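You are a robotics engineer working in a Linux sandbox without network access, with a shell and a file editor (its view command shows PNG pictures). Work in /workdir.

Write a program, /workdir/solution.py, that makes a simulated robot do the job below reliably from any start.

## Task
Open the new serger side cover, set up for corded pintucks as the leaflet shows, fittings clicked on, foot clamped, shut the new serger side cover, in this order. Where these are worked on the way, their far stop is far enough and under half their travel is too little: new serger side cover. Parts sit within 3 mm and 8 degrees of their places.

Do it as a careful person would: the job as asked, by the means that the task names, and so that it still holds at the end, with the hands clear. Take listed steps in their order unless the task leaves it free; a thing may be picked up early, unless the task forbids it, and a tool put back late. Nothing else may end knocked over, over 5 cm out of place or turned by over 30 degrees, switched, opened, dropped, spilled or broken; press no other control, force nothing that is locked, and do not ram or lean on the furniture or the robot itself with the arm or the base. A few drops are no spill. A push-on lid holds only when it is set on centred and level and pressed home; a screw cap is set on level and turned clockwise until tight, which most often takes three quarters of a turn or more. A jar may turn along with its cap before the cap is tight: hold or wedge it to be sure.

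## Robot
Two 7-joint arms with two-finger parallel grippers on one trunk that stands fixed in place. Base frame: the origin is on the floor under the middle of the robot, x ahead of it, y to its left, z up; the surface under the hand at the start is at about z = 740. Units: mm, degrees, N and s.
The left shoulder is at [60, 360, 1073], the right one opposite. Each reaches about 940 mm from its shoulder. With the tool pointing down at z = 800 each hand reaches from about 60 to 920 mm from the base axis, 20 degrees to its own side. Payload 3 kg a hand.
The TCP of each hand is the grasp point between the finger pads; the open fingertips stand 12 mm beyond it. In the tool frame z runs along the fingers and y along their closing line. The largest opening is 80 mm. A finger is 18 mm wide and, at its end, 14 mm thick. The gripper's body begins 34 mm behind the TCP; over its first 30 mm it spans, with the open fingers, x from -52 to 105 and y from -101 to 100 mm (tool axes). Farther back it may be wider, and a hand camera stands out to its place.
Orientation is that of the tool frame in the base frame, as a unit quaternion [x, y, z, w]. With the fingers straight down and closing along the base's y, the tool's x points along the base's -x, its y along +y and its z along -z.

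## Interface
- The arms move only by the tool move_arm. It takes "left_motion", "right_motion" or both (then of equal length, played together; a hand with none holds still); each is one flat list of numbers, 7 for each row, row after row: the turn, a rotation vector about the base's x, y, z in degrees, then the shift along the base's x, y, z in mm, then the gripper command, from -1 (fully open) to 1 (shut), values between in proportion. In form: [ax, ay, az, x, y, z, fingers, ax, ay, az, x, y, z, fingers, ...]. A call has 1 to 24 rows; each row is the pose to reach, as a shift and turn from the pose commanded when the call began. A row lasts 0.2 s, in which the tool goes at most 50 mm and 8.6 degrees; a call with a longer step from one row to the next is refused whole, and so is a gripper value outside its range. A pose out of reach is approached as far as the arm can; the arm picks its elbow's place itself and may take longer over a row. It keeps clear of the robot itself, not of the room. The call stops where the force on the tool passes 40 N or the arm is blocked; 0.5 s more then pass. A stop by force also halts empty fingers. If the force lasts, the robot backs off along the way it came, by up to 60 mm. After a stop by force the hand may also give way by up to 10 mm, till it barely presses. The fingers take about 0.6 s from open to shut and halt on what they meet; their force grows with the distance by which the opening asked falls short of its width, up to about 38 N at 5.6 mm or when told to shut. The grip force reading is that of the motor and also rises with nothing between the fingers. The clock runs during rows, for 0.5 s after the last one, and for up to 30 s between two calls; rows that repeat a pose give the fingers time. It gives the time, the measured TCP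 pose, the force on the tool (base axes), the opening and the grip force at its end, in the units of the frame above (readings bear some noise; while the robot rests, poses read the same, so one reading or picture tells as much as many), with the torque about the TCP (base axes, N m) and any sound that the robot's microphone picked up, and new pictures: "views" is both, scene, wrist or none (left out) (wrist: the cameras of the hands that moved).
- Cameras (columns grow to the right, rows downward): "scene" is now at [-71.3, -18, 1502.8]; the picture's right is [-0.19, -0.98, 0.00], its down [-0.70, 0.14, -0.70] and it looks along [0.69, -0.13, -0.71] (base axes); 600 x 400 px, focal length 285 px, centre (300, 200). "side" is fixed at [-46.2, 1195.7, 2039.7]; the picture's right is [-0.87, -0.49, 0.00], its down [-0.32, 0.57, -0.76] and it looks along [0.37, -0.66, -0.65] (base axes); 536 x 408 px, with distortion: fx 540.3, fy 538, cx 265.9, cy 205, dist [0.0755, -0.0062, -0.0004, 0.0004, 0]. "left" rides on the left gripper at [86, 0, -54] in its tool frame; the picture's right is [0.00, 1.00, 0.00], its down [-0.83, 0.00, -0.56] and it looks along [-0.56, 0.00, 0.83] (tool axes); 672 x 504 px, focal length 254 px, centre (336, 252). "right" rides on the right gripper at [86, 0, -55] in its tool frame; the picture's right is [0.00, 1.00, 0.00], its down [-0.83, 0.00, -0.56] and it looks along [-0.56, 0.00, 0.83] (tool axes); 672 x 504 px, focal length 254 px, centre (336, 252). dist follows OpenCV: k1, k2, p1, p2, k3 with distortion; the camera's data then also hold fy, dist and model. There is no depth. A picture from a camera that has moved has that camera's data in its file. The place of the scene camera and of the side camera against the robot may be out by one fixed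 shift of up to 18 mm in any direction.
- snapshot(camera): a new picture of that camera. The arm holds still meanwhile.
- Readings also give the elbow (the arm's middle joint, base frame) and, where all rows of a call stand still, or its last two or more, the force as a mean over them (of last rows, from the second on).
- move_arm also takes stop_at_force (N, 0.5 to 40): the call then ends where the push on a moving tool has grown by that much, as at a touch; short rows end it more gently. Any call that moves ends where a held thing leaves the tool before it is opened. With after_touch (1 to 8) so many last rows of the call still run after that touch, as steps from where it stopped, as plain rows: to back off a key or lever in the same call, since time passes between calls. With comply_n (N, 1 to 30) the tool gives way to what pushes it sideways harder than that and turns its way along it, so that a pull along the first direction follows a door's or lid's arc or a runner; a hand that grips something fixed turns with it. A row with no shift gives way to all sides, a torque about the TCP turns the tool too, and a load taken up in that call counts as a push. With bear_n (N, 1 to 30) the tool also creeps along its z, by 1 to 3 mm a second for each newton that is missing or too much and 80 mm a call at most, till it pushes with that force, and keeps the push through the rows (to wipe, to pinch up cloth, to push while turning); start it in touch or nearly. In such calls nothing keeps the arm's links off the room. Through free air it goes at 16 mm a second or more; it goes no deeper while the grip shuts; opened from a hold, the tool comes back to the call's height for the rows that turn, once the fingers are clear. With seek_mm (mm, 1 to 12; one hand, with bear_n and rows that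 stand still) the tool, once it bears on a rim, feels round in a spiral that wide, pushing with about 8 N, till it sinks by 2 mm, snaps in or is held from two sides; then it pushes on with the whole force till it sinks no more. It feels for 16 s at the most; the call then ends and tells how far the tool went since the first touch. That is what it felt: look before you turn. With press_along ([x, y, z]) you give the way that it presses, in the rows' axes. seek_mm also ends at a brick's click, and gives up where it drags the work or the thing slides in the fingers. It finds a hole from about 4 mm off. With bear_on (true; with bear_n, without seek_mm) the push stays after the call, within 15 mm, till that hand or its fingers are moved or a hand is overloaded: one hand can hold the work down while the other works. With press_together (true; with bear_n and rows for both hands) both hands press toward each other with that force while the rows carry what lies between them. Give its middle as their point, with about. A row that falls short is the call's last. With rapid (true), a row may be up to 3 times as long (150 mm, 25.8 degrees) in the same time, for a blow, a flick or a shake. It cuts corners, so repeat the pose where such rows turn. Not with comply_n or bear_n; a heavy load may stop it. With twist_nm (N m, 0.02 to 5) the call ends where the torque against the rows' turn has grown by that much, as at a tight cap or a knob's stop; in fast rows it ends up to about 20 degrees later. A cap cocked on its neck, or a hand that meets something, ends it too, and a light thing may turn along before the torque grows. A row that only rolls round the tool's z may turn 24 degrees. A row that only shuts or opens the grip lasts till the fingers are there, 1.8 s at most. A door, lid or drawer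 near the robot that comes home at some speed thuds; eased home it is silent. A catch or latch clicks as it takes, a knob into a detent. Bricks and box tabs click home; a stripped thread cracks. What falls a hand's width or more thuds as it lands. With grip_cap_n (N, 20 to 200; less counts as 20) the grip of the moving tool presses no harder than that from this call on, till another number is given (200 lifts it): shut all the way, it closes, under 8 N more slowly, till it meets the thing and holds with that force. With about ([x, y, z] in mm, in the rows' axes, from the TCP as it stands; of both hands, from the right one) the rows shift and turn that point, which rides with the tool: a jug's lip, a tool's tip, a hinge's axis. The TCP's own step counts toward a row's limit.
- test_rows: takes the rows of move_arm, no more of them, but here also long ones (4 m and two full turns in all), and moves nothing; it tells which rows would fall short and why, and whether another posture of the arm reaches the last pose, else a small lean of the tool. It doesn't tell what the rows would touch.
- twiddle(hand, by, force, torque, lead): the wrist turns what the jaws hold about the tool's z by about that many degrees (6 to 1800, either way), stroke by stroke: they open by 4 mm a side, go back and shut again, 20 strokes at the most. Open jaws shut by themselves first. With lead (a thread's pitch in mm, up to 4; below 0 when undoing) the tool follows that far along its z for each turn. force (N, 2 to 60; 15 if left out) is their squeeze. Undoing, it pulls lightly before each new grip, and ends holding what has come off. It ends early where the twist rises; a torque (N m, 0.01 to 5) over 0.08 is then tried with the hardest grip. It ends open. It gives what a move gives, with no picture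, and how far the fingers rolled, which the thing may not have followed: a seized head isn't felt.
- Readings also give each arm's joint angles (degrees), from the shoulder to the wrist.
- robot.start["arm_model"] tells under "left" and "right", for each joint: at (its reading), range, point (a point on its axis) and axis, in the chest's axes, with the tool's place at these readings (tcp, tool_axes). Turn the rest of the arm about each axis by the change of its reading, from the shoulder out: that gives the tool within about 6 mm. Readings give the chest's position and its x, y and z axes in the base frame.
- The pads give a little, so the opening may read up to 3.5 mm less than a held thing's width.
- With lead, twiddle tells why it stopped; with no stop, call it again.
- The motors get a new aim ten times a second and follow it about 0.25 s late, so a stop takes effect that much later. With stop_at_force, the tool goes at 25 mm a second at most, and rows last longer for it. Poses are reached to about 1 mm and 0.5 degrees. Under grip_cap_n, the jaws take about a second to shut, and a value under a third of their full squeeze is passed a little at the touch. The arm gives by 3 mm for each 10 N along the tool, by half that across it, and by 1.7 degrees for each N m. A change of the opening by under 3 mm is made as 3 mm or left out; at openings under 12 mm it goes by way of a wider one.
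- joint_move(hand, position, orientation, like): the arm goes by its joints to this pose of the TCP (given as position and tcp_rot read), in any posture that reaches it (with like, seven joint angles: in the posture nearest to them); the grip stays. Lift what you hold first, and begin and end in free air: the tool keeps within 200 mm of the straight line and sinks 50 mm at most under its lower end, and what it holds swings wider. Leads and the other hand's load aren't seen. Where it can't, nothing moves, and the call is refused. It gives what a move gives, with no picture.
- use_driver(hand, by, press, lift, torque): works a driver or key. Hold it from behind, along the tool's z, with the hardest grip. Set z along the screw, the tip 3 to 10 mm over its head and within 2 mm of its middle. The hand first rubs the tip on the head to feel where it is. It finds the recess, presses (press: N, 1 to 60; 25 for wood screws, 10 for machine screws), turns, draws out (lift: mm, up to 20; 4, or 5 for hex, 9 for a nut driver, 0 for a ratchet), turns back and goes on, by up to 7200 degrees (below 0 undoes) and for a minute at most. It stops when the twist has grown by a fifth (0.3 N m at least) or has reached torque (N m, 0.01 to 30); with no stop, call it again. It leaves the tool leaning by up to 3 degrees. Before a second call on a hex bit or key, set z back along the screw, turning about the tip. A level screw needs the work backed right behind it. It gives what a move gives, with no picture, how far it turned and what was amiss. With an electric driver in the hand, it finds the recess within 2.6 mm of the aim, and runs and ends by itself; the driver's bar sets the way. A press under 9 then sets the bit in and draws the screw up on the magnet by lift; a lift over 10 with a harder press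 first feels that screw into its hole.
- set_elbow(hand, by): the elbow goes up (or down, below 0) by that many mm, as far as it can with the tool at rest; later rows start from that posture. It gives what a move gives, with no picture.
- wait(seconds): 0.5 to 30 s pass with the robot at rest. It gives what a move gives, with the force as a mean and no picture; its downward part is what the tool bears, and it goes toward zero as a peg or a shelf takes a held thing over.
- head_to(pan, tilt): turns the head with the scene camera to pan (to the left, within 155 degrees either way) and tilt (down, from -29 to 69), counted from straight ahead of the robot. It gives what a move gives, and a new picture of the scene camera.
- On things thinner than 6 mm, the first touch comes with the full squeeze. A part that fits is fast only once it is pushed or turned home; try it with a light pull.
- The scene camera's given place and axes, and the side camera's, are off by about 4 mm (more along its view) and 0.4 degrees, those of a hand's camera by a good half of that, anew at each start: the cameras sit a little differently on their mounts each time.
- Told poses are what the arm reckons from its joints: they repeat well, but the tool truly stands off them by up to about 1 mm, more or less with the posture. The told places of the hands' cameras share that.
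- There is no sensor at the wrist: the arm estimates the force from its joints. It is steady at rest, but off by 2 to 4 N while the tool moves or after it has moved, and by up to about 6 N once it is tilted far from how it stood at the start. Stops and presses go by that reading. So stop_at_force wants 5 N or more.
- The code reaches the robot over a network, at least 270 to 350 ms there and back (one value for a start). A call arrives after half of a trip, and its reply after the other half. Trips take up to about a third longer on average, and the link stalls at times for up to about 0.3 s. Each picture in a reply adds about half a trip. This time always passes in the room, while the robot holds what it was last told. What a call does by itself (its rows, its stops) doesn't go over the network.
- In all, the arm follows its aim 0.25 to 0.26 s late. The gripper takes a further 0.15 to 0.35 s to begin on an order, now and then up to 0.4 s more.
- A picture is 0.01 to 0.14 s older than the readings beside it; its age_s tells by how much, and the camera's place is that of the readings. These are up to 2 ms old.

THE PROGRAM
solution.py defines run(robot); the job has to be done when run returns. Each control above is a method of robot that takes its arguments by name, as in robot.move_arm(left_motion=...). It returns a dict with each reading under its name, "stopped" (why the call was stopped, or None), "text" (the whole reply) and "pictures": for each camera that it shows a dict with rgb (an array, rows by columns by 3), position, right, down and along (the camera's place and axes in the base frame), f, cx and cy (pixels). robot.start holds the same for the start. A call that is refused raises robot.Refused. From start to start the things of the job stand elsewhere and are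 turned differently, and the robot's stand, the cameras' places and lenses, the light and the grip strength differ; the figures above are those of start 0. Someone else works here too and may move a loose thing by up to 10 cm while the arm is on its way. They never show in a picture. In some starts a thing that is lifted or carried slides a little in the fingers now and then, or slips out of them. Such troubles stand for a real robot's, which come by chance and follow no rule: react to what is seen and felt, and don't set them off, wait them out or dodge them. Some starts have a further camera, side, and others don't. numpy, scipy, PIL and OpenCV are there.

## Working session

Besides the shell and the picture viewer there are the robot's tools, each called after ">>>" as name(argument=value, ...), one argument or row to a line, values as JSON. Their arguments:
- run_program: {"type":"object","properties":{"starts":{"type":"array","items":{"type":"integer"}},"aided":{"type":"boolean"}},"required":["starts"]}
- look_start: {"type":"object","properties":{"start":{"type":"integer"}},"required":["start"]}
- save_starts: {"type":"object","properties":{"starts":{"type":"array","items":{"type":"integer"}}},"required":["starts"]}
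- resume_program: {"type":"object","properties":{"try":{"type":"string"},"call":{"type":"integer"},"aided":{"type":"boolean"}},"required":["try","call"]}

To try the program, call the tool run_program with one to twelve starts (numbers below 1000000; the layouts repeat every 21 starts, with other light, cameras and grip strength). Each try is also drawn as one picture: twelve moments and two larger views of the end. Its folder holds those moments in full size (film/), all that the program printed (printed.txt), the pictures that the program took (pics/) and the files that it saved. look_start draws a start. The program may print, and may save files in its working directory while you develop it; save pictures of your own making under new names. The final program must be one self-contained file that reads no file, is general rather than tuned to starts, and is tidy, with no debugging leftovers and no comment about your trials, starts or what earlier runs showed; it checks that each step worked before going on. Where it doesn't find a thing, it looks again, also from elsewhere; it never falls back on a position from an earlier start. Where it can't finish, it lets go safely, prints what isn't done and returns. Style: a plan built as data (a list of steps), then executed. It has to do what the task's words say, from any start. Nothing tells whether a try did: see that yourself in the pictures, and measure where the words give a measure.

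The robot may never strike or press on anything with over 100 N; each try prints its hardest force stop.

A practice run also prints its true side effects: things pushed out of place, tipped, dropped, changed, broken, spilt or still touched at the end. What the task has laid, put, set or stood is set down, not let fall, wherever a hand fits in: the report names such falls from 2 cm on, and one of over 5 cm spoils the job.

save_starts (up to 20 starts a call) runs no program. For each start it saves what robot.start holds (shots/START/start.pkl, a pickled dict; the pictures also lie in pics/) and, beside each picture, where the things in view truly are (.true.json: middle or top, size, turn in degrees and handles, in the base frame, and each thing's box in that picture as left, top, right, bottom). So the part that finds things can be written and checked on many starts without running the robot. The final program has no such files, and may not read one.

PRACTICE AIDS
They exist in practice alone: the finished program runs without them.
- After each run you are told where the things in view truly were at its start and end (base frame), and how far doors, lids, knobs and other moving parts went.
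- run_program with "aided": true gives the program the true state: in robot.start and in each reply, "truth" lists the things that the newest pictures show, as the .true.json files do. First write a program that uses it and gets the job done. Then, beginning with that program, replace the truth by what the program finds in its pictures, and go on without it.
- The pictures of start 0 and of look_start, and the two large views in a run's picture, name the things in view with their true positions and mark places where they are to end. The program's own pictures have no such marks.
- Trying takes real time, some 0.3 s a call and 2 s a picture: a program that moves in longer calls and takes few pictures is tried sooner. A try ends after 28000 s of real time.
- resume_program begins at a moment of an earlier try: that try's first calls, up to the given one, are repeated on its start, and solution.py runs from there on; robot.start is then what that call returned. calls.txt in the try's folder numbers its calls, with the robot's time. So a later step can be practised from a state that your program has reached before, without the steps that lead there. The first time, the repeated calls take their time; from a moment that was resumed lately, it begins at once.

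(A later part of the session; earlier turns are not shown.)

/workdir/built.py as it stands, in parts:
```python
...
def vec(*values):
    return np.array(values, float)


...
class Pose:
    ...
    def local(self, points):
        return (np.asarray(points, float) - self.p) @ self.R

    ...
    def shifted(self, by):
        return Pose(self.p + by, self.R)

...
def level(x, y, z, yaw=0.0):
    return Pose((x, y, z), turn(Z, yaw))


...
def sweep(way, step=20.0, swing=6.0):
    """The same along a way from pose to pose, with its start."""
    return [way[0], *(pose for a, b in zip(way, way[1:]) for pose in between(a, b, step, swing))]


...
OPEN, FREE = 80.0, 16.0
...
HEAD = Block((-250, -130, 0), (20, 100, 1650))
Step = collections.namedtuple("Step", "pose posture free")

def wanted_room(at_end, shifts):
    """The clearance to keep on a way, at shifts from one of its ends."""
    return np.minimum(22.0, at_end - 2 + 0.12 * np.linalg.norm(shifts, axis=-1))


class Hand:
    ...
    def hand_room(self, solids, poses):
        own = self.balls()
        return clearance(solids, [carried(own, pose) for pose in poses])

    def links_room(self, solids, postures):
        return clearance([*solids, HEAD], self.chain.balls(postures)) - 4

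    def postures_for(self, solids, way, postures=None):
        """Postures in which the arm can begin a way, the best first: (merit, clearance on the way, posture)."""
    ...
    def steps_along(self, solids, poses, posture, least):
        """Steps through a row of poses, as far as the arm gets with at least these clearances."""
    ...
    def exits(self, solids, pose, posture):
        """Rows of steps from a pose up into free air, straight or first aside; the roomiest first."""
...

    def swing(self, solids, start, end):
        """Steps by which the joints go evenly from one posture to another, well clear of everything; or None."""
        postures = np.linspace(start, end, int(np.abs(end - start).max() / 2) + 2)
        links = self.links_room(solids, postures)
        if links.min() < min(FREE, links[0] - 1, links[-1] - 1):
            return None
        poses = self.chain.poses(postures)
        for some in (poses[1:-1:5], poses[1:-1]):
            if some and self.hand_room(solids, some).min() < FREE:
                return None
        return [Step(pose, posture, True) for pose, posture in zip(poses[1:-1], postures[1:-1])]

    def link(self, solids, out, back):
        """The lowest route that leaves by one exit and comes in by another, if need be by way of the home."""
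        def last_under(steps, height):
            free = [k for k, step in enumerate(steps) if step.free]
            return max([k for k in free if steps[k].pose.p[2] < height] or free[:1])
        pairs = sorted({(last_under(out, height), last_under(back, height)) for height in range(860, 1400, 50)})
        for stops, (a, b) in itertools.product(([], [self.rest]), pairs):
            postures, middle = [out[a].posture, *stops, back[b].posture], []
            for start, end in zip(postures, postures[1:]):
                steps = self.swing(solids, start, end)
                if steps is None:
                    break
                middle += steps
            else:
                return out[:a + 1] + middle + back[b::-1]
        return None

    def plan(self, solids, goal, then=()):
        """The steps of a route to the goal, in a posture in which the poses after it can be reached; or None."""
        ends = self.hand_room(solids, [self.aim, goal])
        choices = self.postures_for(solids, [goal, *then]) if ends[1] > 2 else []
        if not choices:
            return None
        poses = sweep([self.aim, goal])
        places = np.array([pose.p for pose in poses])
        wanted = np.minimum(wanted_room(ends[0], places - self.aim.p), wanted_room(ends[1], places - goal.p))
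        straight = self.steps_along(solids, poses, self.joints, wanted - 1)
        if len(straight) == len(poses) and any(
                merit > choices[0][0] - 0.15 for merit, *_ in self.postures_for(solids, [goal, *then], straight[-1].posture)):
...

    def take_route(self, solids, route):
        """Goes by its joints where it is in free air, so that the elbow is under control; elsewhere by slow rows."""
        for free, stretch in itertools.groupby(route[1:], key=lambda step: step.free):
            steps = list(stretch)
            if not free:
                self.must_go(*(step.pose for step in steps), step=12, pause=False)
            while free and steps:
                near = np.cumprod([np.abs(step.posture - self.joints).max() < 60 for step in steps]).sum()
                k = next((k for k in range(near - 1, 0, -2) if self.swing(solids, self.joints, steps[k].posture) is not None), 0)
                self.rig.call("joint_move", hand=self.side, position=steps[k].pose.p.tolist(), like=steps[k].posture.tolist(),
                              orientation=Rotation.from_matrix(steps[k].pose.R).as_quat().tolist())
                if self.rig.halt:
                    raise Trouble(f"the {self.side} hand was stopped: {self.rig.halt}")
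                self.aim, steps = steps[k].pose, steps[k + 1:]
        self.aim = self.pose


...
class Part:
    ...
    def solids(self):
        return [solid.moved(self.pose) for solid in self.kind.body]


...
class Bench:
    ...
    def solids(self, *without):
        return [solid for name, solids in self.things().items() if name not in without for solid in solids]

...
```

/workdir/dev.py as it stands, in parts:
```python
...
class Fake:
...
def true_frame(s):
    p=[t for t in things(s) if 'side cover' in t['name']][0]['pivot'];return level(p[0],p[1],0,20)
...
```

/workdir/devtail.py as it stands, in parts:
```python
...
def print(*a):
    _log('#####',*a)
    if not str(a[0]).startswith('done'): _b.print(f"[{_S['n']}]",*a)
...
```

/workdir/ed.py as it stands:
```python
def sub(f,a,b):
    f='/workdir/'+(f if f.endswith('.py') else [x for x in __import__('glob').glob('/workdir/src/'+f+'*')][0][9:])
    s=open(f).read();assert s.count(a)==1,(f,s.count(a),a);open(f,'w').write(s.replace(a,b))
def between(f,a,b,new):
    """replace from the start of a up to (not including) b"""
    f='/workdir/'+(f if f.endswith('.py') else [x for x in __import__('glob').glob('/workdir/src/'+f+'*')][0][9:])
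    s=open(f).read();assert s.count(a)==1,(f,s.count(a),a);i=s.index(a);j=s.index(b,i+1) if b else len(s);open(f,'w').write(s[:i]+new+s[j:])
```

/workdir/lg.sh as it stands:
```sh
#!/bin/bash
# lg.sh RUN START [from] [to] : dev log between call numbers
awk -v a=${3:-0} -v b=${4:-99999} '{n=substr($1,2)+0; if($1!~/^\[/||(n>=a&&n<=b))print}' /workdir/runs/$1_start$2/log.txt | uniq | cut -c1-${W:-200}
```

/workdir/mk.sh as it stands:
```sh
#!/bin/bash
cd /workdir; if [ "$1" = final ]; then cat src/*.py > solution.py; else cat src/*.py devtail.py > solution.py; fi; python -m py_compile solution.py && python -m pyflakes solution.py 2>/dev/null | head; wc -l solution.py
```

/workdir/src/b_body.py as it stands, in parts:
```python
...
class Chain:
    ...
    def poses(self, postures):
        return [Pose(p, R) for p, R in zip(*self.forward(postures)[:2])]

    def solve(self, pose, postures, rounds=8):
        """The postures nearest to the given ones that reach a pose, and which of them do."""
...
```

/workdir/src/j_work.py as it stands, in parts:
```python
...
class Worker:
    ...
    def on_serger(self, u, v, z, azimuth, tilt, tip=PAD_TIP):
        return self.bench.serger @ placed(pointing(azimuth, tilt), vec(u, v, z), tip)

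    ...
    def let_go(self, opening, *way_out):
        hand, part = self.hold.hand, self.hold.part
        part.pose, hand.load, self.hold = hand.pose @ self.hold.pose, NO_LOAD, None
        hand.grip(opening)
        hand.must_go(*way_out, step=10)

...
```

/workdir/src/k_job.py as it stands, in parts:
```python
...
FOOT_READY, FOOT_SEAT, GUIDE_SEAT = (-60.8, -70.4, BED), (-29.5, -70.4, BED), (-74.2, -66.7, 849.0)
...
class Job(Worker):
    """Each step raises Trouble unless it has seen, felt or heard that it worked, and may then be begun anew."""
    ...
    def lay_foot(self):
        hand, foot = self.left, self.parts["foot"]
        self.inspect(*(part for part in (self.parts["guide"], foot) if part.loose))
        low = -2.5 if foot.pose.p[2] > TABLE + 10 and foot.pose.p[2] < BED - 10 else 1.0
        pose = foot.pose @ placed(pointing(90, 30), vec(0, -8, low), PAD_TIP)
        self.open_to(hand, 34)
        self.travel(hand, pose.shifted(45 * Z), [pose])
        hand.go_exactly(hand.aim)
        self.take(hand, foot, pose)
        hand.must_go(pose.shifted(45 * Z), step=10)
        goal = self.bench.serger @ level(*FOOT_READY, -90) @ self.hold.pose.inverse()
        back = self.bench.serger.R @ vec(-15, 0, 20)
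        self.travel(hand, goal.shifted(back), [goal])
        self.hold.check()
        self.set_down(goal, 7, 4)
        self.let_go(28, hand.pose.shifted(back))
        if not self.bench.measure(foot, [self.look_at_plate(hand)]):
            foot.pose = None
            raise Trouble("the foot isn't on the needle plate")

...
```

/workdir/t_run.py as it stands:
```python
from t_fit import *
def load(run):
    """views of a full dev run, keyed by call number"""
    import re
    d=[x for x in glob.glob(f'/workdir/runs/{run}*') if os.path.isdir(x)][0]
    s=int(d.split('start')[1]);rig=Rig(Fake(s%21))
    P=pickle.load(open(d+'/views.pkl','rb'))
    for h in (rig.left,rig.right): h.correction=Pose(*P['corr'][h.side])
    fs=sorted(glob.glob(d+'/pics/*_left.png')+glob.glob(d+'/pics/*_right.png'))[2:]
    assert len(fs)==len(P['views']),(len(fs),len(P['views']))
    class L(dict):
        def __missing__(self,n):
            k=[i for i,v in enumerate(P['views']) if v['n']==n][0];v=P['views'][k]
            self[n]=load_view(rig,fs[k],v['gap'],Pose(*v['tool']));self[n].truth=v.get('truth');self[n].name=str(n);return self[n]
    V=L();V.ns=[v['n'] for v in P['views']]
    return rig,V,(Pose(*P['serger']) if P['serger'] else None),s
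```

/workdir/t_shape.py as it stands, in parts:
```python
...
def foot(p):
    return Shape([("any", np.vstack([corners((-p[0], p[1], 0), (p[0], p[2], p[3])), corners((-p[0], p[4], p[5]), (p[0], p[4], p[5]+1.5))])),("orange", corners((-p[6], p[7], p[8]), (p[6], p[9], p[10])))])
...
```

```bash
cd /workdir && ./lg.sh 031 0 0 200 | grep -v "find .*True.*lean 0.0 [01]" | tail -n +14 | cut -c1-170; echo; ./lg.sh 031 1 98 110 | cut -c1-170| head -20
```

```text
[30 t53]   find bar True [134.7, -428.3, 750.0] yaw -17.3 lean 0.3 2.4s
[30 t53] ##### done: look the table over
[36 t84]   look left [158.9, 80.1, 831.0] az 0 tilt 0 gap 80.2
[36 t84]   measure inspect guide True [126.0, 92.8, 756.0] yaw -101.6 lean 0.0 by [-0.5, 0.7, 0.0] [1.0]
[36 t84]   measure inspect foot True [132.0, 144.1, 760.0] yaw -101.5 lean 0.0 by [-0.5, 0.4, 0.0] [0.87]
[37 t86]   grip (34,) 33.8
[45 t104]   touch short 0.7 [126.0, 145.9, 772.6]
[46 t106]   grip (0,) 17.9
[47 t107]   look left [125.9, 145.8, 772.6] az 9 tilt 30 gap 17.9
[47 t107]   in hand ([-0.8, 0.0, 0.2], [-0.1, -1.5, 0.1])
[53 t120]   look left [-81.9, -70.4, 887.9] az 20 tilt 30 gap 17.9
[53 t120]   in hand ([0.2, 0.0, -0.1], [0.1, 3.0, -0.0])
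[56 t125]   call move_arm left [-66.8, -70.5, 870.1] F [0.9, 0.6, -0.1] gap 17.9 [] stopped in row 6 (left hand): the force on the tool changed by as much as was asked; t
[57 t126]   call move_arm left [-67.8, -70.6, 870.1] F [1.2, 0.1, 0.8] gap 17.9 [] stopped in row 3 (left hand): the force on the tool changed by as much as was asked; th
[57 t126]   touch short 6.5 [-67.8, -70.6, 870.1]
[57 t126]   set_down height 2.5
[58 t128]   grip (28,) 27.7
[60 t132]   grip (80.0,) 80.2
[63 t136]   look left [-114.6, -69.8, 924.9] az 20 tilt 0 gap 80.2
[63 t136]   measure lay_foot foot True [-63.6, -70.9, 857.5] yaw -90.7 lean 0.3 by [-2.0, -1.0, 0.0] [0.92]
[63 t136] ##### done: lay the foot ready on the needle plate
[68 t146]   look left [159.0, 81.2, 830.8] az -0 tilt 0 gap 80.2
[68 t146]   measure inspect guide True [126.0, 92.6, 756.0] yaw -101.4 lean 0.0 by [0.1, -0.2, 0.0] [0.96]
[69 t148]   grip (26,) 26.2
[75 t161]   touch short 0.7 [125.2, 89.3, 771.4]
[76 t163]   grip (0,) 8.7
[77 t164]   look left [125.2, 89.3, 771.4] az -81 tilt 0 gap 8.7
[77 t164]   in hand ([0.4, 0.0, -0.2], [-0.0, 2.5, 0.0])
[80 t170]   look left [-60.9, 256.8, 790.5] az -80 tilt 0 gap 8.7
[80 t170]   in hand ([-2.7, -0.1, 1.7], [-0.0, -3.0, -0.0])
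[83 t175]   call move_arm left [-60.9, 256.3, 755.3] F [0.9, -1.0, 0.3] gap 8.7 [] stopped in row 6 (left hand): the force on the tool changed by as much as was asked; th
[83 t175]   touch short 2.9 [-60.9, 256.3, 755.3]
[83 t175]   set_down height -0.1
[84 t176]   grip (26,) 25.8
[86 t180]   look left [-60.6, 256.2, 800.5] az -80 tilt 0 gap 25.8
[86 t180]   measure confirm guide True [-60.1, 259.0, 740.0] yaw -99.4 lean 0.0 by [0.3, -0.9, 0.0] [0.96]
[86 t180] ##### done: stand the guide ready, clear of the cover
[87 t182]   grip (56,) 55.9
[91 t192]   touch short 1.2 [-30.5, 15.2, 835.7]
[92 t193]   grip (0,) 39.9
[95 t203]   grip (56,) 55.9
[96 t205] ##### done: open the side cover
[100 t214]   ROUTE END right [26.0, 4.0, 14.0, 138.0, -2.0, 38.0, 22.0] planned [35.0, 4.0, 6.0, 138.0, -1.0, 38.0, 21.0]
[101 t215]   look right [-114.9, -70.7, 925.2] az 20 tilt 0 gap 80.2
[101 t215]   measure slide_foot foot True [-63.1, -70.9, 857.5] yaw -90.2 lean 0.3 by [0.5, 0.2, 0.0] [0.96]
[102 t217]   grip (30,) 29.6
[109 t235]   touch short 1.0 [-81.9, -70.1, 870.1]
[112 t239]   grip (0,) 17.9
[113 t242]   call move_arm right [-71.0, -71.8, 869.7] F [-3.5, 0.2, 1.9] gap 17.9 [] stopped in row 9 (right hand): the force on the tool changed by as much as was asked
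[114 t243]   grip (30,) 29.6
[115 t245] ##### trouble: slide the foot under the presser bar: the right hand was stopped: stopped in row 9 (right hand): the force on the tool changed by as much as was
[116 t246]   grip (80.0,) 79.4
[116 t246]   plan right [-115.0, -70.0, 925.0] az 20 tilt 0 None 5.9s [71.0, 16.0, -32.0, 133.0, -142.0, 14.0, -197.0]
[116 t246] ##### trouble: slide the foot under the presser bar: the right hand finds no way
[116 t246]   plan right [-115.0, -70.0, 925.0] az 20 tilt 0 None 5.4s [71.0, 16.0, -32.0, 133.0, -142.0, 14.0, -197.0]
[116 t246] ##### trouble: slide the foot under the presser bar: the right hand finds no way
[116 t246]   plan right [-115.0, -70.0, 925.0] az 20 tilt 0 None 5.5s [71.0, 16.0, -32.0, 133.0, -142.0, 14.0, -197.0]
[116 t246] ##### trouble: slide the foot under the presser bar: the right hand finds no way
[116 t246]   plan right [-115.0, -70.0, 925.0] az 20 tilt 0 None 5.5s [71.0, 16.0, -32.0, 133.0, -142.0, 14.0, -197.0]
[116 t246] ##### trouble: slide the foot under the presser bar: the right hand finds no way
[116 t246]   plan right [-288.9, -448.3, 1250.0] az 0 tilt 0 None 2.9s [71.0, 16.0, -32.0, 133.0, -142.0, 14.0, -197.0]
[116 t246] ##### not done: slide the foot under the presser bar; clamp the foot with the lever; click the guide into its pocket; put a cone holder on the middle pin; put 

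[101 t220]   touch short 0.9 [-87.8, -70.4, 869.4]
[104 t224]   grip (0,) 17.6
[107 t230]   call move_arm right [-68.4, -70.7, 869.8] F [2.2, 0.8, -1.1] gap 17.6 [] stopped in row 5 (right hand): the force on the tool changed by as much as was asked
[108 t232]   grip (30,) 29.5
[109 t233] ##### trouble: slide the foot under the presser bar: the right hand was stopped: stopped in row 5 (right hand): the force on the tool changed by as much as was
[110 t235]   grip (80.0,) 79.6
[110 t235]   plan right [-115.0, -70.0, 925.0] az 20 tilt 0 None 5.6s [62.0, 14.0, -23.0, 134.0, -140.0, 16.0, -201.0]
[110 t235] ##### trouble: slide the foot under the presser bar: the right hand finds no way
[110 t235]   plan right [-115.0, -70.0, 925.0] az 20 tilt 0 None 5.9s [62.0, 14.0, -23.0, 134.0, -140.0, 16.0, -201.0]
[110 t235] ##### trouble: slide the foot under the presser bar: the right hand finds no way
[110 t235]   plan right [-115.0, -70.0, 925.0] az 20 tilt 0 None 5.8s [62.0, 14.0, -23.0, 134.0, -140.0, 16.0, -201.0]
[110 t235] ##### trouble: slide the foot under the presser bar: the right hand finds no way
[110 t235]   plan right [-115.0, -70.0, 925.0] az 20 tilt 0 None 5.6s [62.0, 14.0, -23.0, 134.0, -140.0, 16.0, -201.0]
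[110 t235] ##### trouble: slide the foot under the presser bar: the right hand finds no way
[110 t235]   plan right [-288.8, -448.1, 1250.0] az 0 tilt 0 None 2.9s [62.0, 14.0, -23.0, 134.0, -140.0, 16.0, -201.0]
[110 t235] ##### not done: slide the foot under the presser bar; clamp the foot with the lever; click the guide into its pocket; put a cone holder on the middle pin; put 
```

```bash
cd /workdir && export OMP_NUM_THREADS=1; python - <<'E'
from t_run import *
job=Job(Fake(0));b=job.bench;F=b.serger=true_frame(0);b.cover=55
h=job.right;h.joints=vec(71.0, 16.0, -32.0, 133.0, -142.0, 14.0, -197.0);h.aim=h.pose=h.chain.poses(h.joints[None])[0]
print(F.local(h.pose.p));S=b.solids()
print(h.hand_room(S,[h.pose]),h.links_room(S,h.joints))
for e in h.exits(S,h.aim,h.joints): print(len(e),np.round(F.local(e[-1].pose.p)),np.round(e[-1].posture),sum(s.free for s in e))
for a in (0*Z,vec(-30,0,10),vec(-70,0,20)):
    t=h.aim.shifted(a);poses=sweep([h.aim,t,t.shifted(300*Z)]);print(np.round(h.hand_room(S,poses)))
    q=h.joints[None]
    for p in poses[:12]:
        q,ok=h.chain.solve(p,q);print(np.round(q),ok,np.round(h.links_room(S,q)))
E
```

```text
[-73.93067317 -70.47142854 883.17777579]
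[14.22588066] 36.0
5 [-87. -43. 933.] [ 106.   16.  -66.  134. -130.    6. -204.] 4
4 [-102.  -60.  913.] [  91.   10.  -51.  139. -133.   13. -206.] 3
4 [-101.  -83.  913.] [  78.    7.  -40.  140. -137.   15. -206.] 3
5 [-84. -99. 933.] [  88.    7.  -53.  137. -139.   10. -206.] 4
4 [-96. -23. 898.] [  89.   15.  -44.  135. -128.   14. -206.] 3
4 [-123.  -53.  898.] [  84.    8.  -41.  142. -132.   18. -206.] 3
5 [-137. -100.  903.] [  74.    1.  -36.  148. -140.   19. -206.] 4
6 [ -98. -136.  923.] [  68.    3.  -37.  141. -148.   13. -202.] 5
[14. 14. 20. 18. 18. 18. 18. 18. 25. 39. 40. 40. 40. 40. 40. 40. 40.]
[[  71.   16.  -32.  133. -142.   14. -197.]] [ True] [36.]
[[  71.   16.  -32.  133. -142.   14. -197.]] [ True] [36.]
[[  73.   13.  -35.  134. -138.   13. -203.]] [ True] [36.]
[[  84.   12.  -46.  134. -135.   10. -206.]] [ True] [36.]
[[ 102.   14.  -65.  133. -135.    5. -204.]] [ True] [23.]
[[ 112.   15.  -77.  133. -133.    2. -206.]] [ True] [14.]
[[ 121.   17.  -86.  132. -131.   -2. -206.]] [ True] [2.]
[[ 126.   20.  -93.  131. -131.   -6. -206.]] [ True] [-10.]
[[ 129.   23.  -98.  129. -130.  -11. -205.]] [ True] [-19.]
[[ 131.   26. -101.  128. -130.  -15. -204.]] [ True] [-27.]
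[[ 132.   28. -104.  126. -130.  -19. -203.]] [ True] [-33.]
[[ 132.   31. -106.  124. -130.  -23. -203.]] [ True] [-38.]
[14. 19. 24. 40. 40. 40. 40. 40. 40. 40. 40. 40. 40. 40. 40. 40. 40. 40.]
[[  71.   16.  -32.  133. -142.   14. -197.]] [ True] [36.]
[[  73.   14.  -33.  136. -139.   15. -200.]] [ True] [36.]
[[  75.   11.  -34.  139. -136.   16. -203.]] [ True] [36.]
[[  91.   10.  -51.  139. -133.   13. -206.]] [ True] [36.]
[[ 112.   12.  -73.  138. -133.    8. -204.]] [ True] [21.]
[[ 124.   14.  -86.  138. -131.    5. -206.]] [ True] [13.]
[[ 132.   17.  -95.  137. -130.    0. -206.]] [ True] [2.]
[[ 136.   21. -100.  136. -129.   -4. -205.]] [ True] [-6.]
[[ 138.   25. -104.  134. -128.   -9. -205.]] [ True] [-13.]
[[ 139.   28. -107.  133. -128.  -13. -204.]] [ True] [-21.]
[[ 140.   31. -109.  131. -128.  -18. -204.]] [ True] [-27.]
[[ 140.   33. -111.  129. -128.  -22. -203.]] [ True] [-34.]
[14. 19. 24. 29. 35. 40. 40. 40. 40. 40. 40. 40. 40. 40. 40. 40. 40. 40.
 40. 40.]
[[  71.   16.  -32.  133. -142.   14. -197.]] [ True] [36.]
[[  74.   13.  -33.  136. -139.   15. -200.]] [ True] [36.]
[[  76.   10.  -34.  139. -135.   17. -204.]] [ True] [36.]
[[  84.    8.  -41.  142. -132.   18. -206.]] [ True] [36.]
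[[ 107.    7.  -62.  144. -130.   17. -206.]] [ True] [36.]
[[ 131.   11.  -86.  144. -129.   12. -206.]] [ True] [26.]
[[ 141.   15.  -98.  144. -127.    7. -206.]] [ True] [17.]
[[ 146.   20. -104.  143. -127.    2. -205.]] [ True] [9.]
[[ 148.   24. -108.  142. -126.   -3. -205.]] [ True] [2.]
[[ 149.   28. -111.  140. -125.   -8. -205.]] [ True] [-11.]
[[ 149.   32. -113.  139. -124.  -13. -205.]] [ True] [-27.]
[[ 149.   35. -114.  137. -124.  -18. -204.]] [ True] [-41.]
```

```bash
cd /workdir && python - <<'E'
from ed import *
between('d_hand','''    def swing(self''','''    def take_route(''','''    def swing(self, solids, start, end):
        """The steps by which the joints go evenly from one posture to another, if that is well clear of everything."""
        postures = np.linspace(start, end, int(np.abs(end - start).max() / 2) + 2)
        links, poses = self.links_room(solids, postures), self.chain.poses(postures)
        if links.min() < min(FREE, links[0] - 1, links[-1] - 1) or any(
                some and self.hand_room(solids, some).min() < FREE for some in (poses[1:-1:5], poses[1:-1])):
            return []
        return [Step(pose, posture, True) for pose, posture in zip(poses[1:], postures[1:])]

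    def across(self, solids, out, back):
        """The lowest route that leaves by one exit and comes in by another, or None."""
        def last_under(steps, height):
            free = [k for k, step in enumerate(steps) if step.free]
            return max([k for k in free if steps[k].pose.p[2] < height] or free[:1])
        for a, b in sorted({(last_under(out, height), last_under(back, height)) for height in range(860, 1400, 50)}):
            middle = self.swing(solids, out[a].posture, back[b].posture)
            if middle:
                return out[:a + 1] + middle[:-1] + back[b::-1]
        return None

    def homeward(self, solids, exits):
        """A route by one of the exits to the posture of rest, or None."""
        ways = [steps[:k + 1] for steps in exits for k in [k for k, step in enumerate(steps) if step.free][::-3][::-1]]
        for detour, way in itertools.product([np.zeros(7), *DETOURS], ways):
            stop = np.clip(way[-1].posture + detour, self.chain.low + 8, self.chain.high - 8)
            first = self.swing(solids, way[-1].posture, stop)
            second = first and self.swing(solids, stop, self.rest)
            if second:
                return way + first + second
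        return None

    def plan(self, solids, goal, then=()):
        """The steps of a route to the goal, in a posture in which the poses after it can be reached; or None."""
        ends = self.hand_room(solids, [self.aim, goal])
        choices = self.postures_for(solids, [goal, *then]) if ends[1] > 2 else []
        if not choices:
            return None
        poses = sweep([self.aim, goal])
        places = np.array([pose.p for pose in poses])
        wanted = np.minimum(wanted_room(ends[0], places - self.aim.p), wanted_room(ends[1], places - goal.p))
        straight = self.steps_along(solids, poses, self.joints, wanted - 1)
        onward = len(straight) == len(poses) and self.postures_for(solids, [goal, *then], straight[-1].posture)
        if onward and onward[0][0] > choices[0][0] - 0.15:
            return straight
        tried, outs = [], list(itertools.islice(self.exits(solids, self.aim, self.joints), 3))
        way_home = functools.cache(lambda: self.homeward(solids, outs))
        for _, _, posture in choices:
            if len(tried) < 3 and all(np.abs(posture - other).max() > 30 for other in tried):
                tried.append(posture)
                backs = list(itertools.islice(self.exits(solids, goal, posture), 3))
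                route = next(filter(None, (self.across(solids, *pair) for pair in zip(outs, backs))), None)
                way_in = not route and way_home() and self.homeward(solids, backs)
                if route or way_in:
                    return route or way_home() + way_in[::-1]
        return straight if onward else None

''')
sub('d_hand','''if self.swing(solids, self.joints, steps[k].posture) is not None), 0)''','''if self.swing(solids, self.joints, steps[k].posture)), 0)''')
sub('d_hand','''Step = collections''','''DETOURS = [vec(pan, lean, 0, fold, 0, 0, 0) for lean, fold in ((-25, 10), (-30, -10), (-45, 5), (-15, 20))
           for pan in (0, -20, 20)]
Step = collections''')
sub('k_job','''        self.let_go(28, hand.pose.shifted(back))
''','''        self.let_go(28, hand.pose.shifted(back))
        foot.pose = self.bench.serger @ level(*FOOT_READY, -90)
''')
E
export OMP_NUM_THREADS=1; python - <<'E'
from t_run import *
import time
job=Job(Fake(0));b=job.bench;F=b.serger=true_frame(0);b.cover=55
h=job.right;h.joints=vec(71.0, 16.0, -32.0, 133.0, -142.0, 14.0, -197.0);h.aim=h.pose=h.chain.poses(h.joints[None])[0]
S=b.solids()
for g in (h.home,job.on_serger(-115, -70, 925, 0, 0, (0, 0, 0))):
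    t=time.time();r=h.plan(S,g);print(r and len(r),time.time()-t)
    for s in r[::12]: print(np.round(F.local(s.pose.p)),np.round(s.posture),s.free)
E
./mk.sh
```

```text
116 0.42925167083740234
[-74. -70. 883.] [  71.   16.  -32.  133. -142.   14. -197.] False
[-111.  -43.  991.] [  74.   -6.  -33.  142. -137.   14. -201.] True
[ -64. -102. 1062.] [  65.  -13.  -30.  142. -123.   22. -181.] True
[ -29. -201. 1120.] [  54.  -16.  -26.  140. -106.   32. -157.] True
[ -34. -308. 1165.] [  44.  -19.  -23.  138.  -89.   41. -133.] True
[ -74. -401. 1194.] [  33.  -23.  -19.  136.  -72.   51. -110.] True
[-134. -463. 1210.] [ 23. -26. -15. 133. -55.  60. -86.] True
[-198. -489. 1219.] [ 12. -29. -11. 131. -38.  70. -62.] True
[-252. -483. 1230.] [  1. -33.  -7. 129. -21.  79. -38.] True
[-287. -452. 1248.] [ -9. -36.  -4. 127.  -3.  89. -15.] True
139 0.6498513221740723
[-74. -70. 883.] [  71.   16.  -32.  133. -142.   14. -197.] False
[-111.  -43.  991.] [  74.   -6.  -33.  142. -137.   14. -201.] True
[ -64. -102. 1062.] [  65.  -13.  -30.  142. -123.   22. -181.] True
[ -29. -201. 1120.] [  54.  -16.  -26.  140. -106.   32. -157.] True
[ -34. -308. 1165.] [  44.  -19.  -23.  138.  -89.   41. -133.] True
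[ -74. -401. 1194.] [  33.  -23.  -19.  136.  -72.   51. -110.] True
[-134. -463. 1210.] [ 23. -26. -15. 133. -55.  60. -86.] True
[-198. -489. 1219.] [ 12. -29. -11. 131. -38.  70. -62.] True
[-252. -483. 1230.] [  1. -33.  -7. 129. -21.  79. -38.] True
[-287. -452. 1248.] [ -9. -36.  -4. 127.  -3.  89. -15.] True
[-147. -342. 1138.] [  8. -21.   1. 131.  -1.  70.   1.] True
[-100. -130.  983.] [ 29.  -3.   5. 136.  -1.  47.  18.] True
2007 solution.py
```

>>> run_program(
  starts=[0,1],
)

```text
start 0: the program ran to its end; ended at 822 s after 411 calls; force stops 0; side effects: none; picture: runs/032_start0/film.png
truly, at the start (base frame, mm): new serger side cover middle [479.0, 31.0, 809.0], turned to -0.0 degrees (shut 0.0, open 55.0); corded tuck foot middle [593.0, 250.0, 764.0], turned -81.0 degrees; cone holder middle [605.0, -250.0, 762.0], turned -110.0 degrees; serger cone middle [760.0, -444.0, 796.0], turned -95.0 degrees; cone holder middle [587.0, -406.0, 762.0], turned -95.0 degrees; serger cone middle [675.0, -543.0, 796.0], turned -88.0 degrees; cone holder middle [547.0, -521.0, 762.0], turned -95.0 degrees; serger cone middle [663.0, -399.0, 796.0], turned -106.0 degrees; cord reel middle [394.0, -301.0, 758.0], turned -106.0 degrees; pintuck guide middle [605.0, 200.0, 763.0], turned -81.0 degrees; reel cap middle [512.0, -310.0, 746.0], turned -103.0 degrees; thread bar middle [830.0, -279.0, 840.0], turned -177.0 degrees; new serger stitch length dial middle [622.0, -233.0, 962.0], turned to 90.0 degrees (shut 0.0, open 180.0); new serger hem selector middle [571.0, -182.0, 964.0], slid to -0.0 (shut 0.0, open 14.0); new serger presser foot lever middle [491.0, 98.0, 912.0], turned to 0.0 degrees (shut 0.0, open 50.0);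 new serger speed slider middle [526.0, -50.0, 959.0], slid to 0.0 (shut 0.0, open 20.0)
truly, at the end (base frame, mm): new serger side cover middle [461.0, 79.0, 806.0], turned to 55.0 degrees (shut 0.0, open 55.0); corded tuck foot middle [512.0, -7.0, 859.0], turned -69.0 degrees; cone holder middle [771.0, -194.0, 971.0], turned -99.0 degrees; serger cone middle [760.0, -444.0, 796.0], turned -95.0 degrees; cone holder middle [726.0, -53.0, 971.0], turned -90.0 degrees; serger cone middle [675.0, -543.0, 796.0], turned -88.0 degrees; cone holder middle [750.0, -121.0, 971.0], turned 125.0 degrees; serger cone middle [663.0, -399.0, 796.0], turned -106.0 degrees; cord reel middle [394.0, -301.0, 758.0], turned -106.0 degrees; pintuck guide middle [470.0, -18.0, 856.0], turned -70.0 degrees; reel cap middle [512.0, -310.0, 746.0], turned -103.0 degrees; thread bar middle [830.0, -279.0, 840.0], turned -177.0 degrees; new serger stitch length dial middle [622.0, -233.0, 962.0], turned to 90.0 degrees (shut 0.0, open 180.0); new serger hem selector middle [571.0, -182.0, 964.0], slid to -0.0 (shut 0.0, open 14.0)
truly, parts that move: new serger side cover turns from 0 (shut) to 55 (open) degrees: -0 at the start, -0 to 55 on the way, 55 at the end; new serger stitch length dial turns from 0 (shut) to 180 (open) degrees: 90 at the start, 90 to 90 on the way, 90 at the end; new serger hem selector slides from 0 (shut) to 14 (open) mm: -0 at the start, -0 to -0 on the way, -0 at the end; new serger presser foot lever turns from 0 (shut) to 50 (open) degrees: 0 at the start, 0 to 50 on the way, 50 at the end; new serger speed slider slides from 0 (shut) to 20 (open) mm: 0 at the start, 0 to 0 on the way, 0 at the end; new serger threading door turns from 0 (shut) to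 85 (open) degrees: -0 at the start, -0 to -0 on the way, -0 at the end; new serger needle bar slides from 0 (shut) to 14 (open) mm: -0 at the start, -0 to -0 on the way, -0 at the end; new serger presser bar slides from 0 (shut) to 7 (open) mm: 0 at the start, 0 to 4 on the way, 4 at the end
[188] trouble: put a cone holder on the middle pin: no longer in its place: yellow cone
[260] trouble: put the yellow cone on the middle pin: no longer in its place: yellow cone
[264] trouble: put the yellow cone on the middle pin: the yellow cone isn't where it was
[302] trouble: put the yellow cone on the middle pin: the yellow cone isn't where it was
[339] trouble: put the yellow cone on the middle pin: the yellow cone isn't where it was
[376] trouble: put the yellow cone on the middle pin: the yellow cone isn't where it was
[411] not done: put the yellow cone on the middle pin; put the orange cone on the left pin; put the blue cone on the right pin; put the cord reel on the front pin; click the cap on over the reel; stand the thread bar in the mast; turn the bar's long arm to the left and click it home; shut the side cover; take the hands clear
calls 411 cpu 49

start 1: the program ran to its end; ended at 652 s after 324 calls; force stops 0; side effects: none; picture: runs/032_start1/film.png
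truly, at the start (base frame, mm): new serger side cover middle [479.0, 31.0, 809.0], turned to -0.0 degrees (shut 0.0, open 55.0); corded tuck foot middle [540.0, 351.0, 764.0], turned -122.0 degrees; cone holder middle [505.0, -313.0, 762.0], turned -121.0 degrees; serger cone middle [785.0, -312.0, 796.0], turned -88.0 degrees; cone holder middle [658.0, -373.0, 762.0], turned -93.0 degrees; serger cone middle [746.0, -524.0, 796.0], turned -126.0 degrees; cone holder middle [514.0, -512.0, 762.0], turned -77.0 degrees; serger cone middle [545.0, -224.0, 796.0], turned -102.0 degrees; cord reel middle [395.0, -276.0, 758.0], turned -111.0 degrees; pintuck guide middle [517.0, 305.0, 763.0], turned -122.0 degrees; reel cap middle [590.0, -345.0, 746.0], turned -56.0 degrees; thread bar middle [972.0, -294.0, 840.0], turned -154.0 degrees; new serger hem selector middle [571.0, -182.0, 964.0], slid to -0.0 (shut 0.0, open 14.0); new serger stitch length dial middle [622.0, -233.0, 962.0], turned to 90.0 degrees (shut 0.0, open 180.0); new serger presser foot lever middle [491.0, 98.0, 912.0], turned to 0.0 degrees (shut 0.0, open 50.0); new serger speed slider middle [526.0, -50.0, 959.0], slid to 0.0 (shut 0.0, open 20.0)
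truly, at the end (base frame, mm): new serger side cover middle [461.0, 79.0, 806.0], turned to 55.0 degrees (shut 0.0, open 55.0); corded tuck foot middle [513.0, -6.0, 859.0], turned -70.0 degrees; cone holder middle [505.0, -313.0, 762.0], turned -121.0 degrees; serger cone middle [785.0, -312.0, 796.0], turned -88.0 degrees; cone holder middle [658.0, -373.0, 762.0], turned -93.0 degrees; serger cone middle [746.0, -524.0, 796.0], turned -126.0 degrees; cone holder middle [514.0, -512.0, 762.0], turned -77.0 degrees; serger cone middle [545.0, -224.0, 796.0], turned -102.0 degrees; cord reel middle [395.0, -276.0, 758.0], turned -111.0 degrees; pintuck guide middle [733.0, 304.0, 745.0], turned -123.0 degrees; reel cap middle [590.0, -345.0, 746.0], turned -56.0 degrees; thread bar middle [972.0, -294.0, 840.0], turned -154.0 degrees; new serger stitch length dial middle [622.0, -233.0, 962.0], turned to 90.0 degrees (shut 0.0, open 180.0); new serger hem selector middle [571.0, -182.0, 964.0], slid to -0.0 (shut 0.0, open 14.0)
truly, parts that move: new serger side cover turns from 0 (shut) to 55 (open) degrees: -0 at the start, -0 to 55 on the way, 55 at the end; new serger hem selector slides from 0 (shut) to 14 (open) mm: -0 at the start, -0 to -0 on the way, -0 at the end; new serger stitch length dial turns from 0 (shut) to 180 (open) degrees: 90 at the start, 90 to 90 on the way, 90 at the end; new serger presser foot lever turns from 0 (shut) to 50 (open) degrees: 0 at the start, 0 to 50 on the way, 50 at the end; new serger speed slider slides from 0 (shut) to 20 (open) mm: 0 at the start, 0 to 0 on the way, 0 at the end; new serger threading door turns from 0 (shut) to 85 (open) degrees: -0 at the start, -0 to -0 on the way, -0 at the end; new serger needle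 bar slides from 0 (shut) to 14 (open) mm: -0 at the start, -0 to -0 on the way, -0 at the end; new serger presser bar slides from 0 (shut) to 7 (open) mm: 0 at the start, 0 to 6.5 on the way, 6.5 at the end
[145] trouble: click the guide into its pocket: the left hand was stopped: stopped (left hand): the held thing left the tool; the commanded pose is now the measured one
[183] trouble: click the guide into its pocket: the guide isn't to be seen
[219] trouble: click the guide into its pocket: the guide isn't to be seen
[255] trouble: click the guide into its pocket: the guide isn't to be seen
[292] trouble: click the guide into its pocket: the guide isn't to be seen
[324] not done: click the guide into its pocket; put a cone holder on the middle pin; put a cone holder on the left pin; put a cone holder on the right pin; put the yellow cone on the middle pin; put the orange cone on the left pin; put the blue cone on the right pin; put the cord reel on the front pin; click the cap on over the reel; stand the thread bar in the mast; turn the bar's long arm to the left and click it home; shut the side cover; take the hands clear
calls 324 cpu 59
```

```bash
cd /workdir; ./lg.sh 032 0 97 266 | grep -v "find .*True.*lean 0.0 [01]\|grip\|az .* gap 80" | cut -c1-170
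```

```text
[97 t211] ##### done: open the side cover
[101 t220]   ROUTE END right [28.0, 4.0, 12.0, 138.0, -2.0, 39.0, 22.0] planned [35.0, 4.0, 6.0, 138.0, -1.0, 38.0, 22.0]
[102 t221]   measure slide_foot foot True [-60.5, -70.7, 855.0] yaw -91.3 lean 0.0 by [0.5, -0.7, 0.0] [0.93]
[111 t242]   call move_arm right [-79.9, -70.4, 870.1] F [-4.4, 0.0, 5.3] gap 29.6 [] stopped in row 9 (right hand): the force on the tool changed by as much as was asked
[111 t242]   touch short 3.1 [-79.9, -70.4, 870.1]
[126 t273]   ROUTE END right [30.0, 4.0, 11.0, 138.0, -2.0, 38.0, 22.0] planned [35.0, 4.0, 6.0, 138.0, -1.0, 38.0, 22.0]
[127 t274]   measure slide_foot foot True [-31.3, -70.1, 855.0] yaw -88.2 lean 0.0 by [-1.8, -0.3, 0.0] [0.75]
[127 t274] ##### done: slide the foot under the presser bar
[133 t291]   call move_arm left [-27.6, 46.8, 916.4] F [0.5, -0.5, 1.5] gap 0.0 ['heard: click']  
[136 t296] ##### done: clamp the foot with the lever
[140 t304]   measure inspect guide True [-60.2, 260.4, 740.0] yaw -99.9 lean 0.0 by [-0.1, 0.4, 0.0] [0.97]
[146 t317]   look left [-61.1, 256.6, 786.0] az 10 tilt 28 gap 14.1
[146 t317]   measure seat_guide guide True [-59.4, 260.4, 740.0] yaw -99.9 lean 0.0 by [0.8, 0.3, 0.0] [0.74]
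[150 t324]   call move_arm left [-59.8, 257.0, 761.2] F [0.7, 0.4, 0.9] gap 14.1 [] stopped in row 7 (left hand): the force on the tool changed by as much as was asked; t
[150 t324]   touch short 4.0 [-59.8, 257.0, 761.2]
[153 t328]   look left [-60.4, 256.4, 761.6] az 10 tilt 28 gap 9.5
[153 t328]   in hand ([-0.9, 3.4, 0.0], [-0.4, 0.8, 0.2])
[162 t349]   look left [-74.6, -70.2, 895.5] az 20 tilt 28 gap 9.5
[162 t349]   in hand ([0.7, 0.8, -0.7], [-0.1, 0.0, 0.2])
[165 t354]   call move_arm left [-74.3, -70.7, 871.5] F [1.4, 1.2, 1.2] gap 9.5 [] stopped in row 7 (left hand): the force on the tool changed by as much as was asked; th
[165 t354]   touch short 4.0 [-74.3, -70.7, 871.5]
[165 t354]   set_down height 1.0
[171 t365]   call move_arm left [-71.5, -70.2, 879.8] F [0.7, 0.7, 0.4] gap 0.0 [] stopped in row 8 (left hand): the force on the tool changed by as much as was asked; th
[171 t365]   touch short 4.5 [-71.5, -70.2, 879.8]
[174 t369]   call move_arm left [-71.2, -70.7, 878.2] F [-0.5, 5.5, 15.4] gap 0.0 ['heard: snap']  
[175 t370]   press True [-71.5, -70.5, 878.7]
[177 t373] ##### done: click the guide into its pocket
[177 t373]   move holder 1 [('right', 10, 55, 12, [[0.0, 0.0, 160.0]], -85, 12, 'pin 1', 0.0)] 2s
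[186 t392]   look right [-175.3, -565.5, 927.9] az 55 tilt 10 gap 37.6
[186 t392]   measure review yellow cone False [-62.0, -630.4, 740.0] yaw -20.0 lean 0.0 by [0.0, 0.0, 0.0] [0.59]
[186 t392]   find yellow cone False [-62.0, -630.4, 740.0] yaw -20.0 lean 0.0 0.1s
[188 t395]   look right [-175.9, -565.6, 839.0] az 55 tilt 10 gap 37.6
[188 t395]   measure review yellow cone False [-62.0, -630.4, 740.0] yaw -20.0 lean 0.0 by [0.0, 0.0, 0.0] [0.41]
[188 t395] ##### trouble: put a cone holder on the middle pin: no longer in its place: yellow cone
[188 t395]   move holder 1 [('right', 10, 55, 12, [[0.0, 0.0, 160.0]], -85, 12, 'pin 1', 0.0)] 2s
[190 t400]   look right [-175.5, -565.4, 928.6] az 55 tilt 10 gap 37.6
[190 t400]   measure review yellow cone False [-76.0, -629.2, 740.0] yaw -20.0 lean 0.0 by [0.0, 0.0, 0.0] [0.42]
[190 t400]   find yellow cone False [-76.0, -629.2, 740.0] yaw -20.0 lean 0.0 0.1s
[192 t403]   look right [-175.3, -565.4, 838.5] az 55 tilt 10 gap 37.6
[192 t403]   measure review yellow cone False [-76.0, -629.2, 740.0] yaw -20.0 lean 0.0 by [0.0, 0.0, 0.0] [0.69]
[192 t403]   measure approach holder 1 True [-174.2, -564.7, 740.0] yaw -20.0 lean 0.0 by [0.5, 0.9, 0.0] [1.0]
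[192 t403]   measure approach holder 1 True [-174.3, -564.8, 740.0] yaw -20.0 lean 0.0 by [-0.1, -0.2, 0.0] [1.0, 1.0]
[193 t406]   touch short 0.5 [-175.1, -565.4, 783.5]
[195 t409]   look right [-175.1, -565.4, 783.5] az 55 tilt 10 gap 25.5
[195 t409]   in hand ([-0.8, -0.2, -0.6], [0.1, -0.4, -0.1])
[202 t427]   look right [152.8, -258.5, 1063.9] az -85 tilt 10 gap 25.5
[202 t427]   in hand ([0.0, -0.5, -0.1], [0.6, -0.2, -0.1])
[205 t434]   call move_arm right [153.1, -257.4, 992.2] F [-0.1, 0.2, 1.0] gap 25.5 [] stopped in row 19 (right hand): the force on the tool changed by as much as was ask
[205 t434]   touch short 2.7 [153.1, -257.4, 992.2]
[205 t434]   set_down height -0.3
[208 t440]   look right [152.8, -257.3, 1063.3] az -85 tilt 10 gap 37.2
[208 t440]   measure confirm holder 1 True [152.9, -258.6, 949.0] yaw -20.0 lean 0.0 by [-0.2, 0.2, 0.0] [0.91]
[208 t440] ##### done: put a cone holder on the middle pin
[208 t440]   move holder 2 [('right', 0, 50, 12, [[0.0, 0.0, 160.0]], 55, 12, 'pin 0', 0.0)] 2s
[213 t453]   look right [-97.5, -470.5, 927.0] az 50 tilt -0 gap 37.2
[213 t453]   measure review yellow cone False [-76.0, -629.2, 740.0] yaw -20.0 lean 0.0 by [0.0, 0.0, 0.0] [0.01]
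[213 t453]   find yellow cone False [-76.0, -629.2, 740.0] yaw -20.0 lean 0.0 0.1s
[215 t456]   look right [-96.9, -470.9, 836.9] az 50 tilt 0 gap 37.2
[215 t456]   measure approach holder 2 True [-97.0, -470.7, 740.0] yaw -20.0 lean 0.0 by [0.2, 0.5, 0.0] [0.99]
[215 t456]   measure approach holder 2 True [-97.1, -470.7, 740.0] yaw -20.0 lean 0.0 by [-0.1, -0.0, 0.0] [1.0, 1.0]
[216 t460]   touch short 0.6 [-96.7, -470.6, 782.4]
[218 t462]   look right [-96.7, -470.5, 782.3] az 50 tilt -0 gap 25.5
[218 t462]   in hand ([-3.7, -0.0, 3.7], [-0.3, -4.0, -0.0])
[224 t476]   look right [152.9, -186.5, 1061.9] az 55 tilt -0 gap 25.5
[224 t476]   in hand ([3.3, 1.1, -4.5], [-1.0, 3.2, -0.1])
[227 t484]   call move_arm right [153.6, -185.4, 991.9] F [-0.6, 1.3, 0.8] gap 25.5 [] stopped in row 18 (right hand): the force on the tool changed by as much as was ask
[228 t485]   call move_arm right [153.5, -185.6, 991.9] F [-0.6, 1.0, 1.8] gap 25.5 [] stopped in row 3 (right hand): the force on the tool changed by as much as was aske
[228 t485]   touch short 8.2 [153.5, -185.6, 991.9]
[228 t485]   set_down height 5.1
[231 t490]   look right [154.4, -186.4, 1062.9] az 55 tilt 3 gap 37.2
[231 t490]   measure confirm holder 2 True [153.6, -186.0, 949.0] yaw -20.0 lean 0.0 by [0.3, 0.9, 0.0] [0.91]
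[231 t490] ##### done: put a cone holder on the left pin
[231 t490]   move holder 3 [('right', 40, 95, 8, [[-39.0, -22.0, 4.0], [-39.0, -22.0, 164.0]], 105, 12, 'pin 2', 0.0)] 1s
[236 t501]   look right [-36.4, -367.4, 917.4] az 95 tilt 40 gap 37.2
[242 t510]   look right [-36.8, -367.3, 827.0] az 95 tilt 40 gap 37.2
[242 t510]   measure approach holder 3 True [-27.9, -329.9, 740.0] yaw -20.0 lean 0.0 by [-0.9, 1.3, 0.0] [0.84]
[242 t510]   measure approach holder 3 True [-27.9, -330.6, 740.0] yaw -20.0 lean 0.0 by [0.2, -0.6, 0.0] [0.9, 0.83]
[243 t513]   touch short 0.5 [-28.5, -332.8, 785.3]
[245 t516]   look right [-28.5, -333.0, 785.3] az 95 tilt 40 gap 25.5
[245 t516]   in hand ([-3.4, -0.0, 3.8], [-0.0, -2.4, 0.0])
[251 t530]   look right [148.0, -336.7, 1064.9] az 105 tilt 40 gap 25.1
[251 t530]   in hand ([0.2, -0.1, -0.4], [0.1, 0.4, -0.0])
[254 t538]   call move_arm right [147.3, -336.6, 994.2] F [0.1, 0.1, 1.9] gap 25.1 [] stopped in row 19 (right hand): the force on the tool changed by as much as was aske
[254 t538]   touch short 3.0 [147.3, -336.6, 994.2]
[254 t538]   set_down height -0.1
[257 t543]   look right [147.0, -336.8, 1065.0] az 105 tilt 40 gap 37.2
[257 t543]   measure confirm holder 3 True [147.3, -334.4, 949.0] yaw -20.0 lean 0.0 by [-0.6, 0.5, 0.0] [0.82]
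[257 t543] ##### done: put a cone holder on the right pin
[257 t543]   move yellow cone [('right', 0, 55, 12, [[0.0, 0.0, 160.0]], 70, 12, 'pin 1', 0.0)] 0s
[260 t549]   look right [-76.0, -629.0, 978.9] az 55 tilt -0 gap 50.2
[260 t549] ##### trouble: put the yellow cone on the middle pin: no longer in its place: yellow cone
[260 t549]   move yellow cone [('right', 0, 55, 12, [[0.0, 0.0, 160.0]], 70, 12, 'pin 1', 0.0)] 0s
[262 t551]   look right [-62.1, -630.2, 979.4] az 55 tilt -0 gap 50.2
[264 t554]   look right [-62.7, -630.7, 889.0] az 55 tilt -0 gap 50.2
[264 t554]   measure review yellow cone False [-62.9, -630.4, 740.0] yaw -20.0 lean 0.0 by [0.0, 0.0, 0.0] [0.48]
[264 t554]   find yellow cone False [-62.9, -630.4, 740.0] yaw -20.0 lean 0.0 0.1s
[264 t554]   measure approach yellow cone False [-62.9, -630.4, 740.0] yaw -20.0 lean 0.0 by [0.0, 0.0, 0.0] [0.48]
[264 t554] ##### trouble: put the yellow cone on the middle pin: the yellow cone isn't where it was
```

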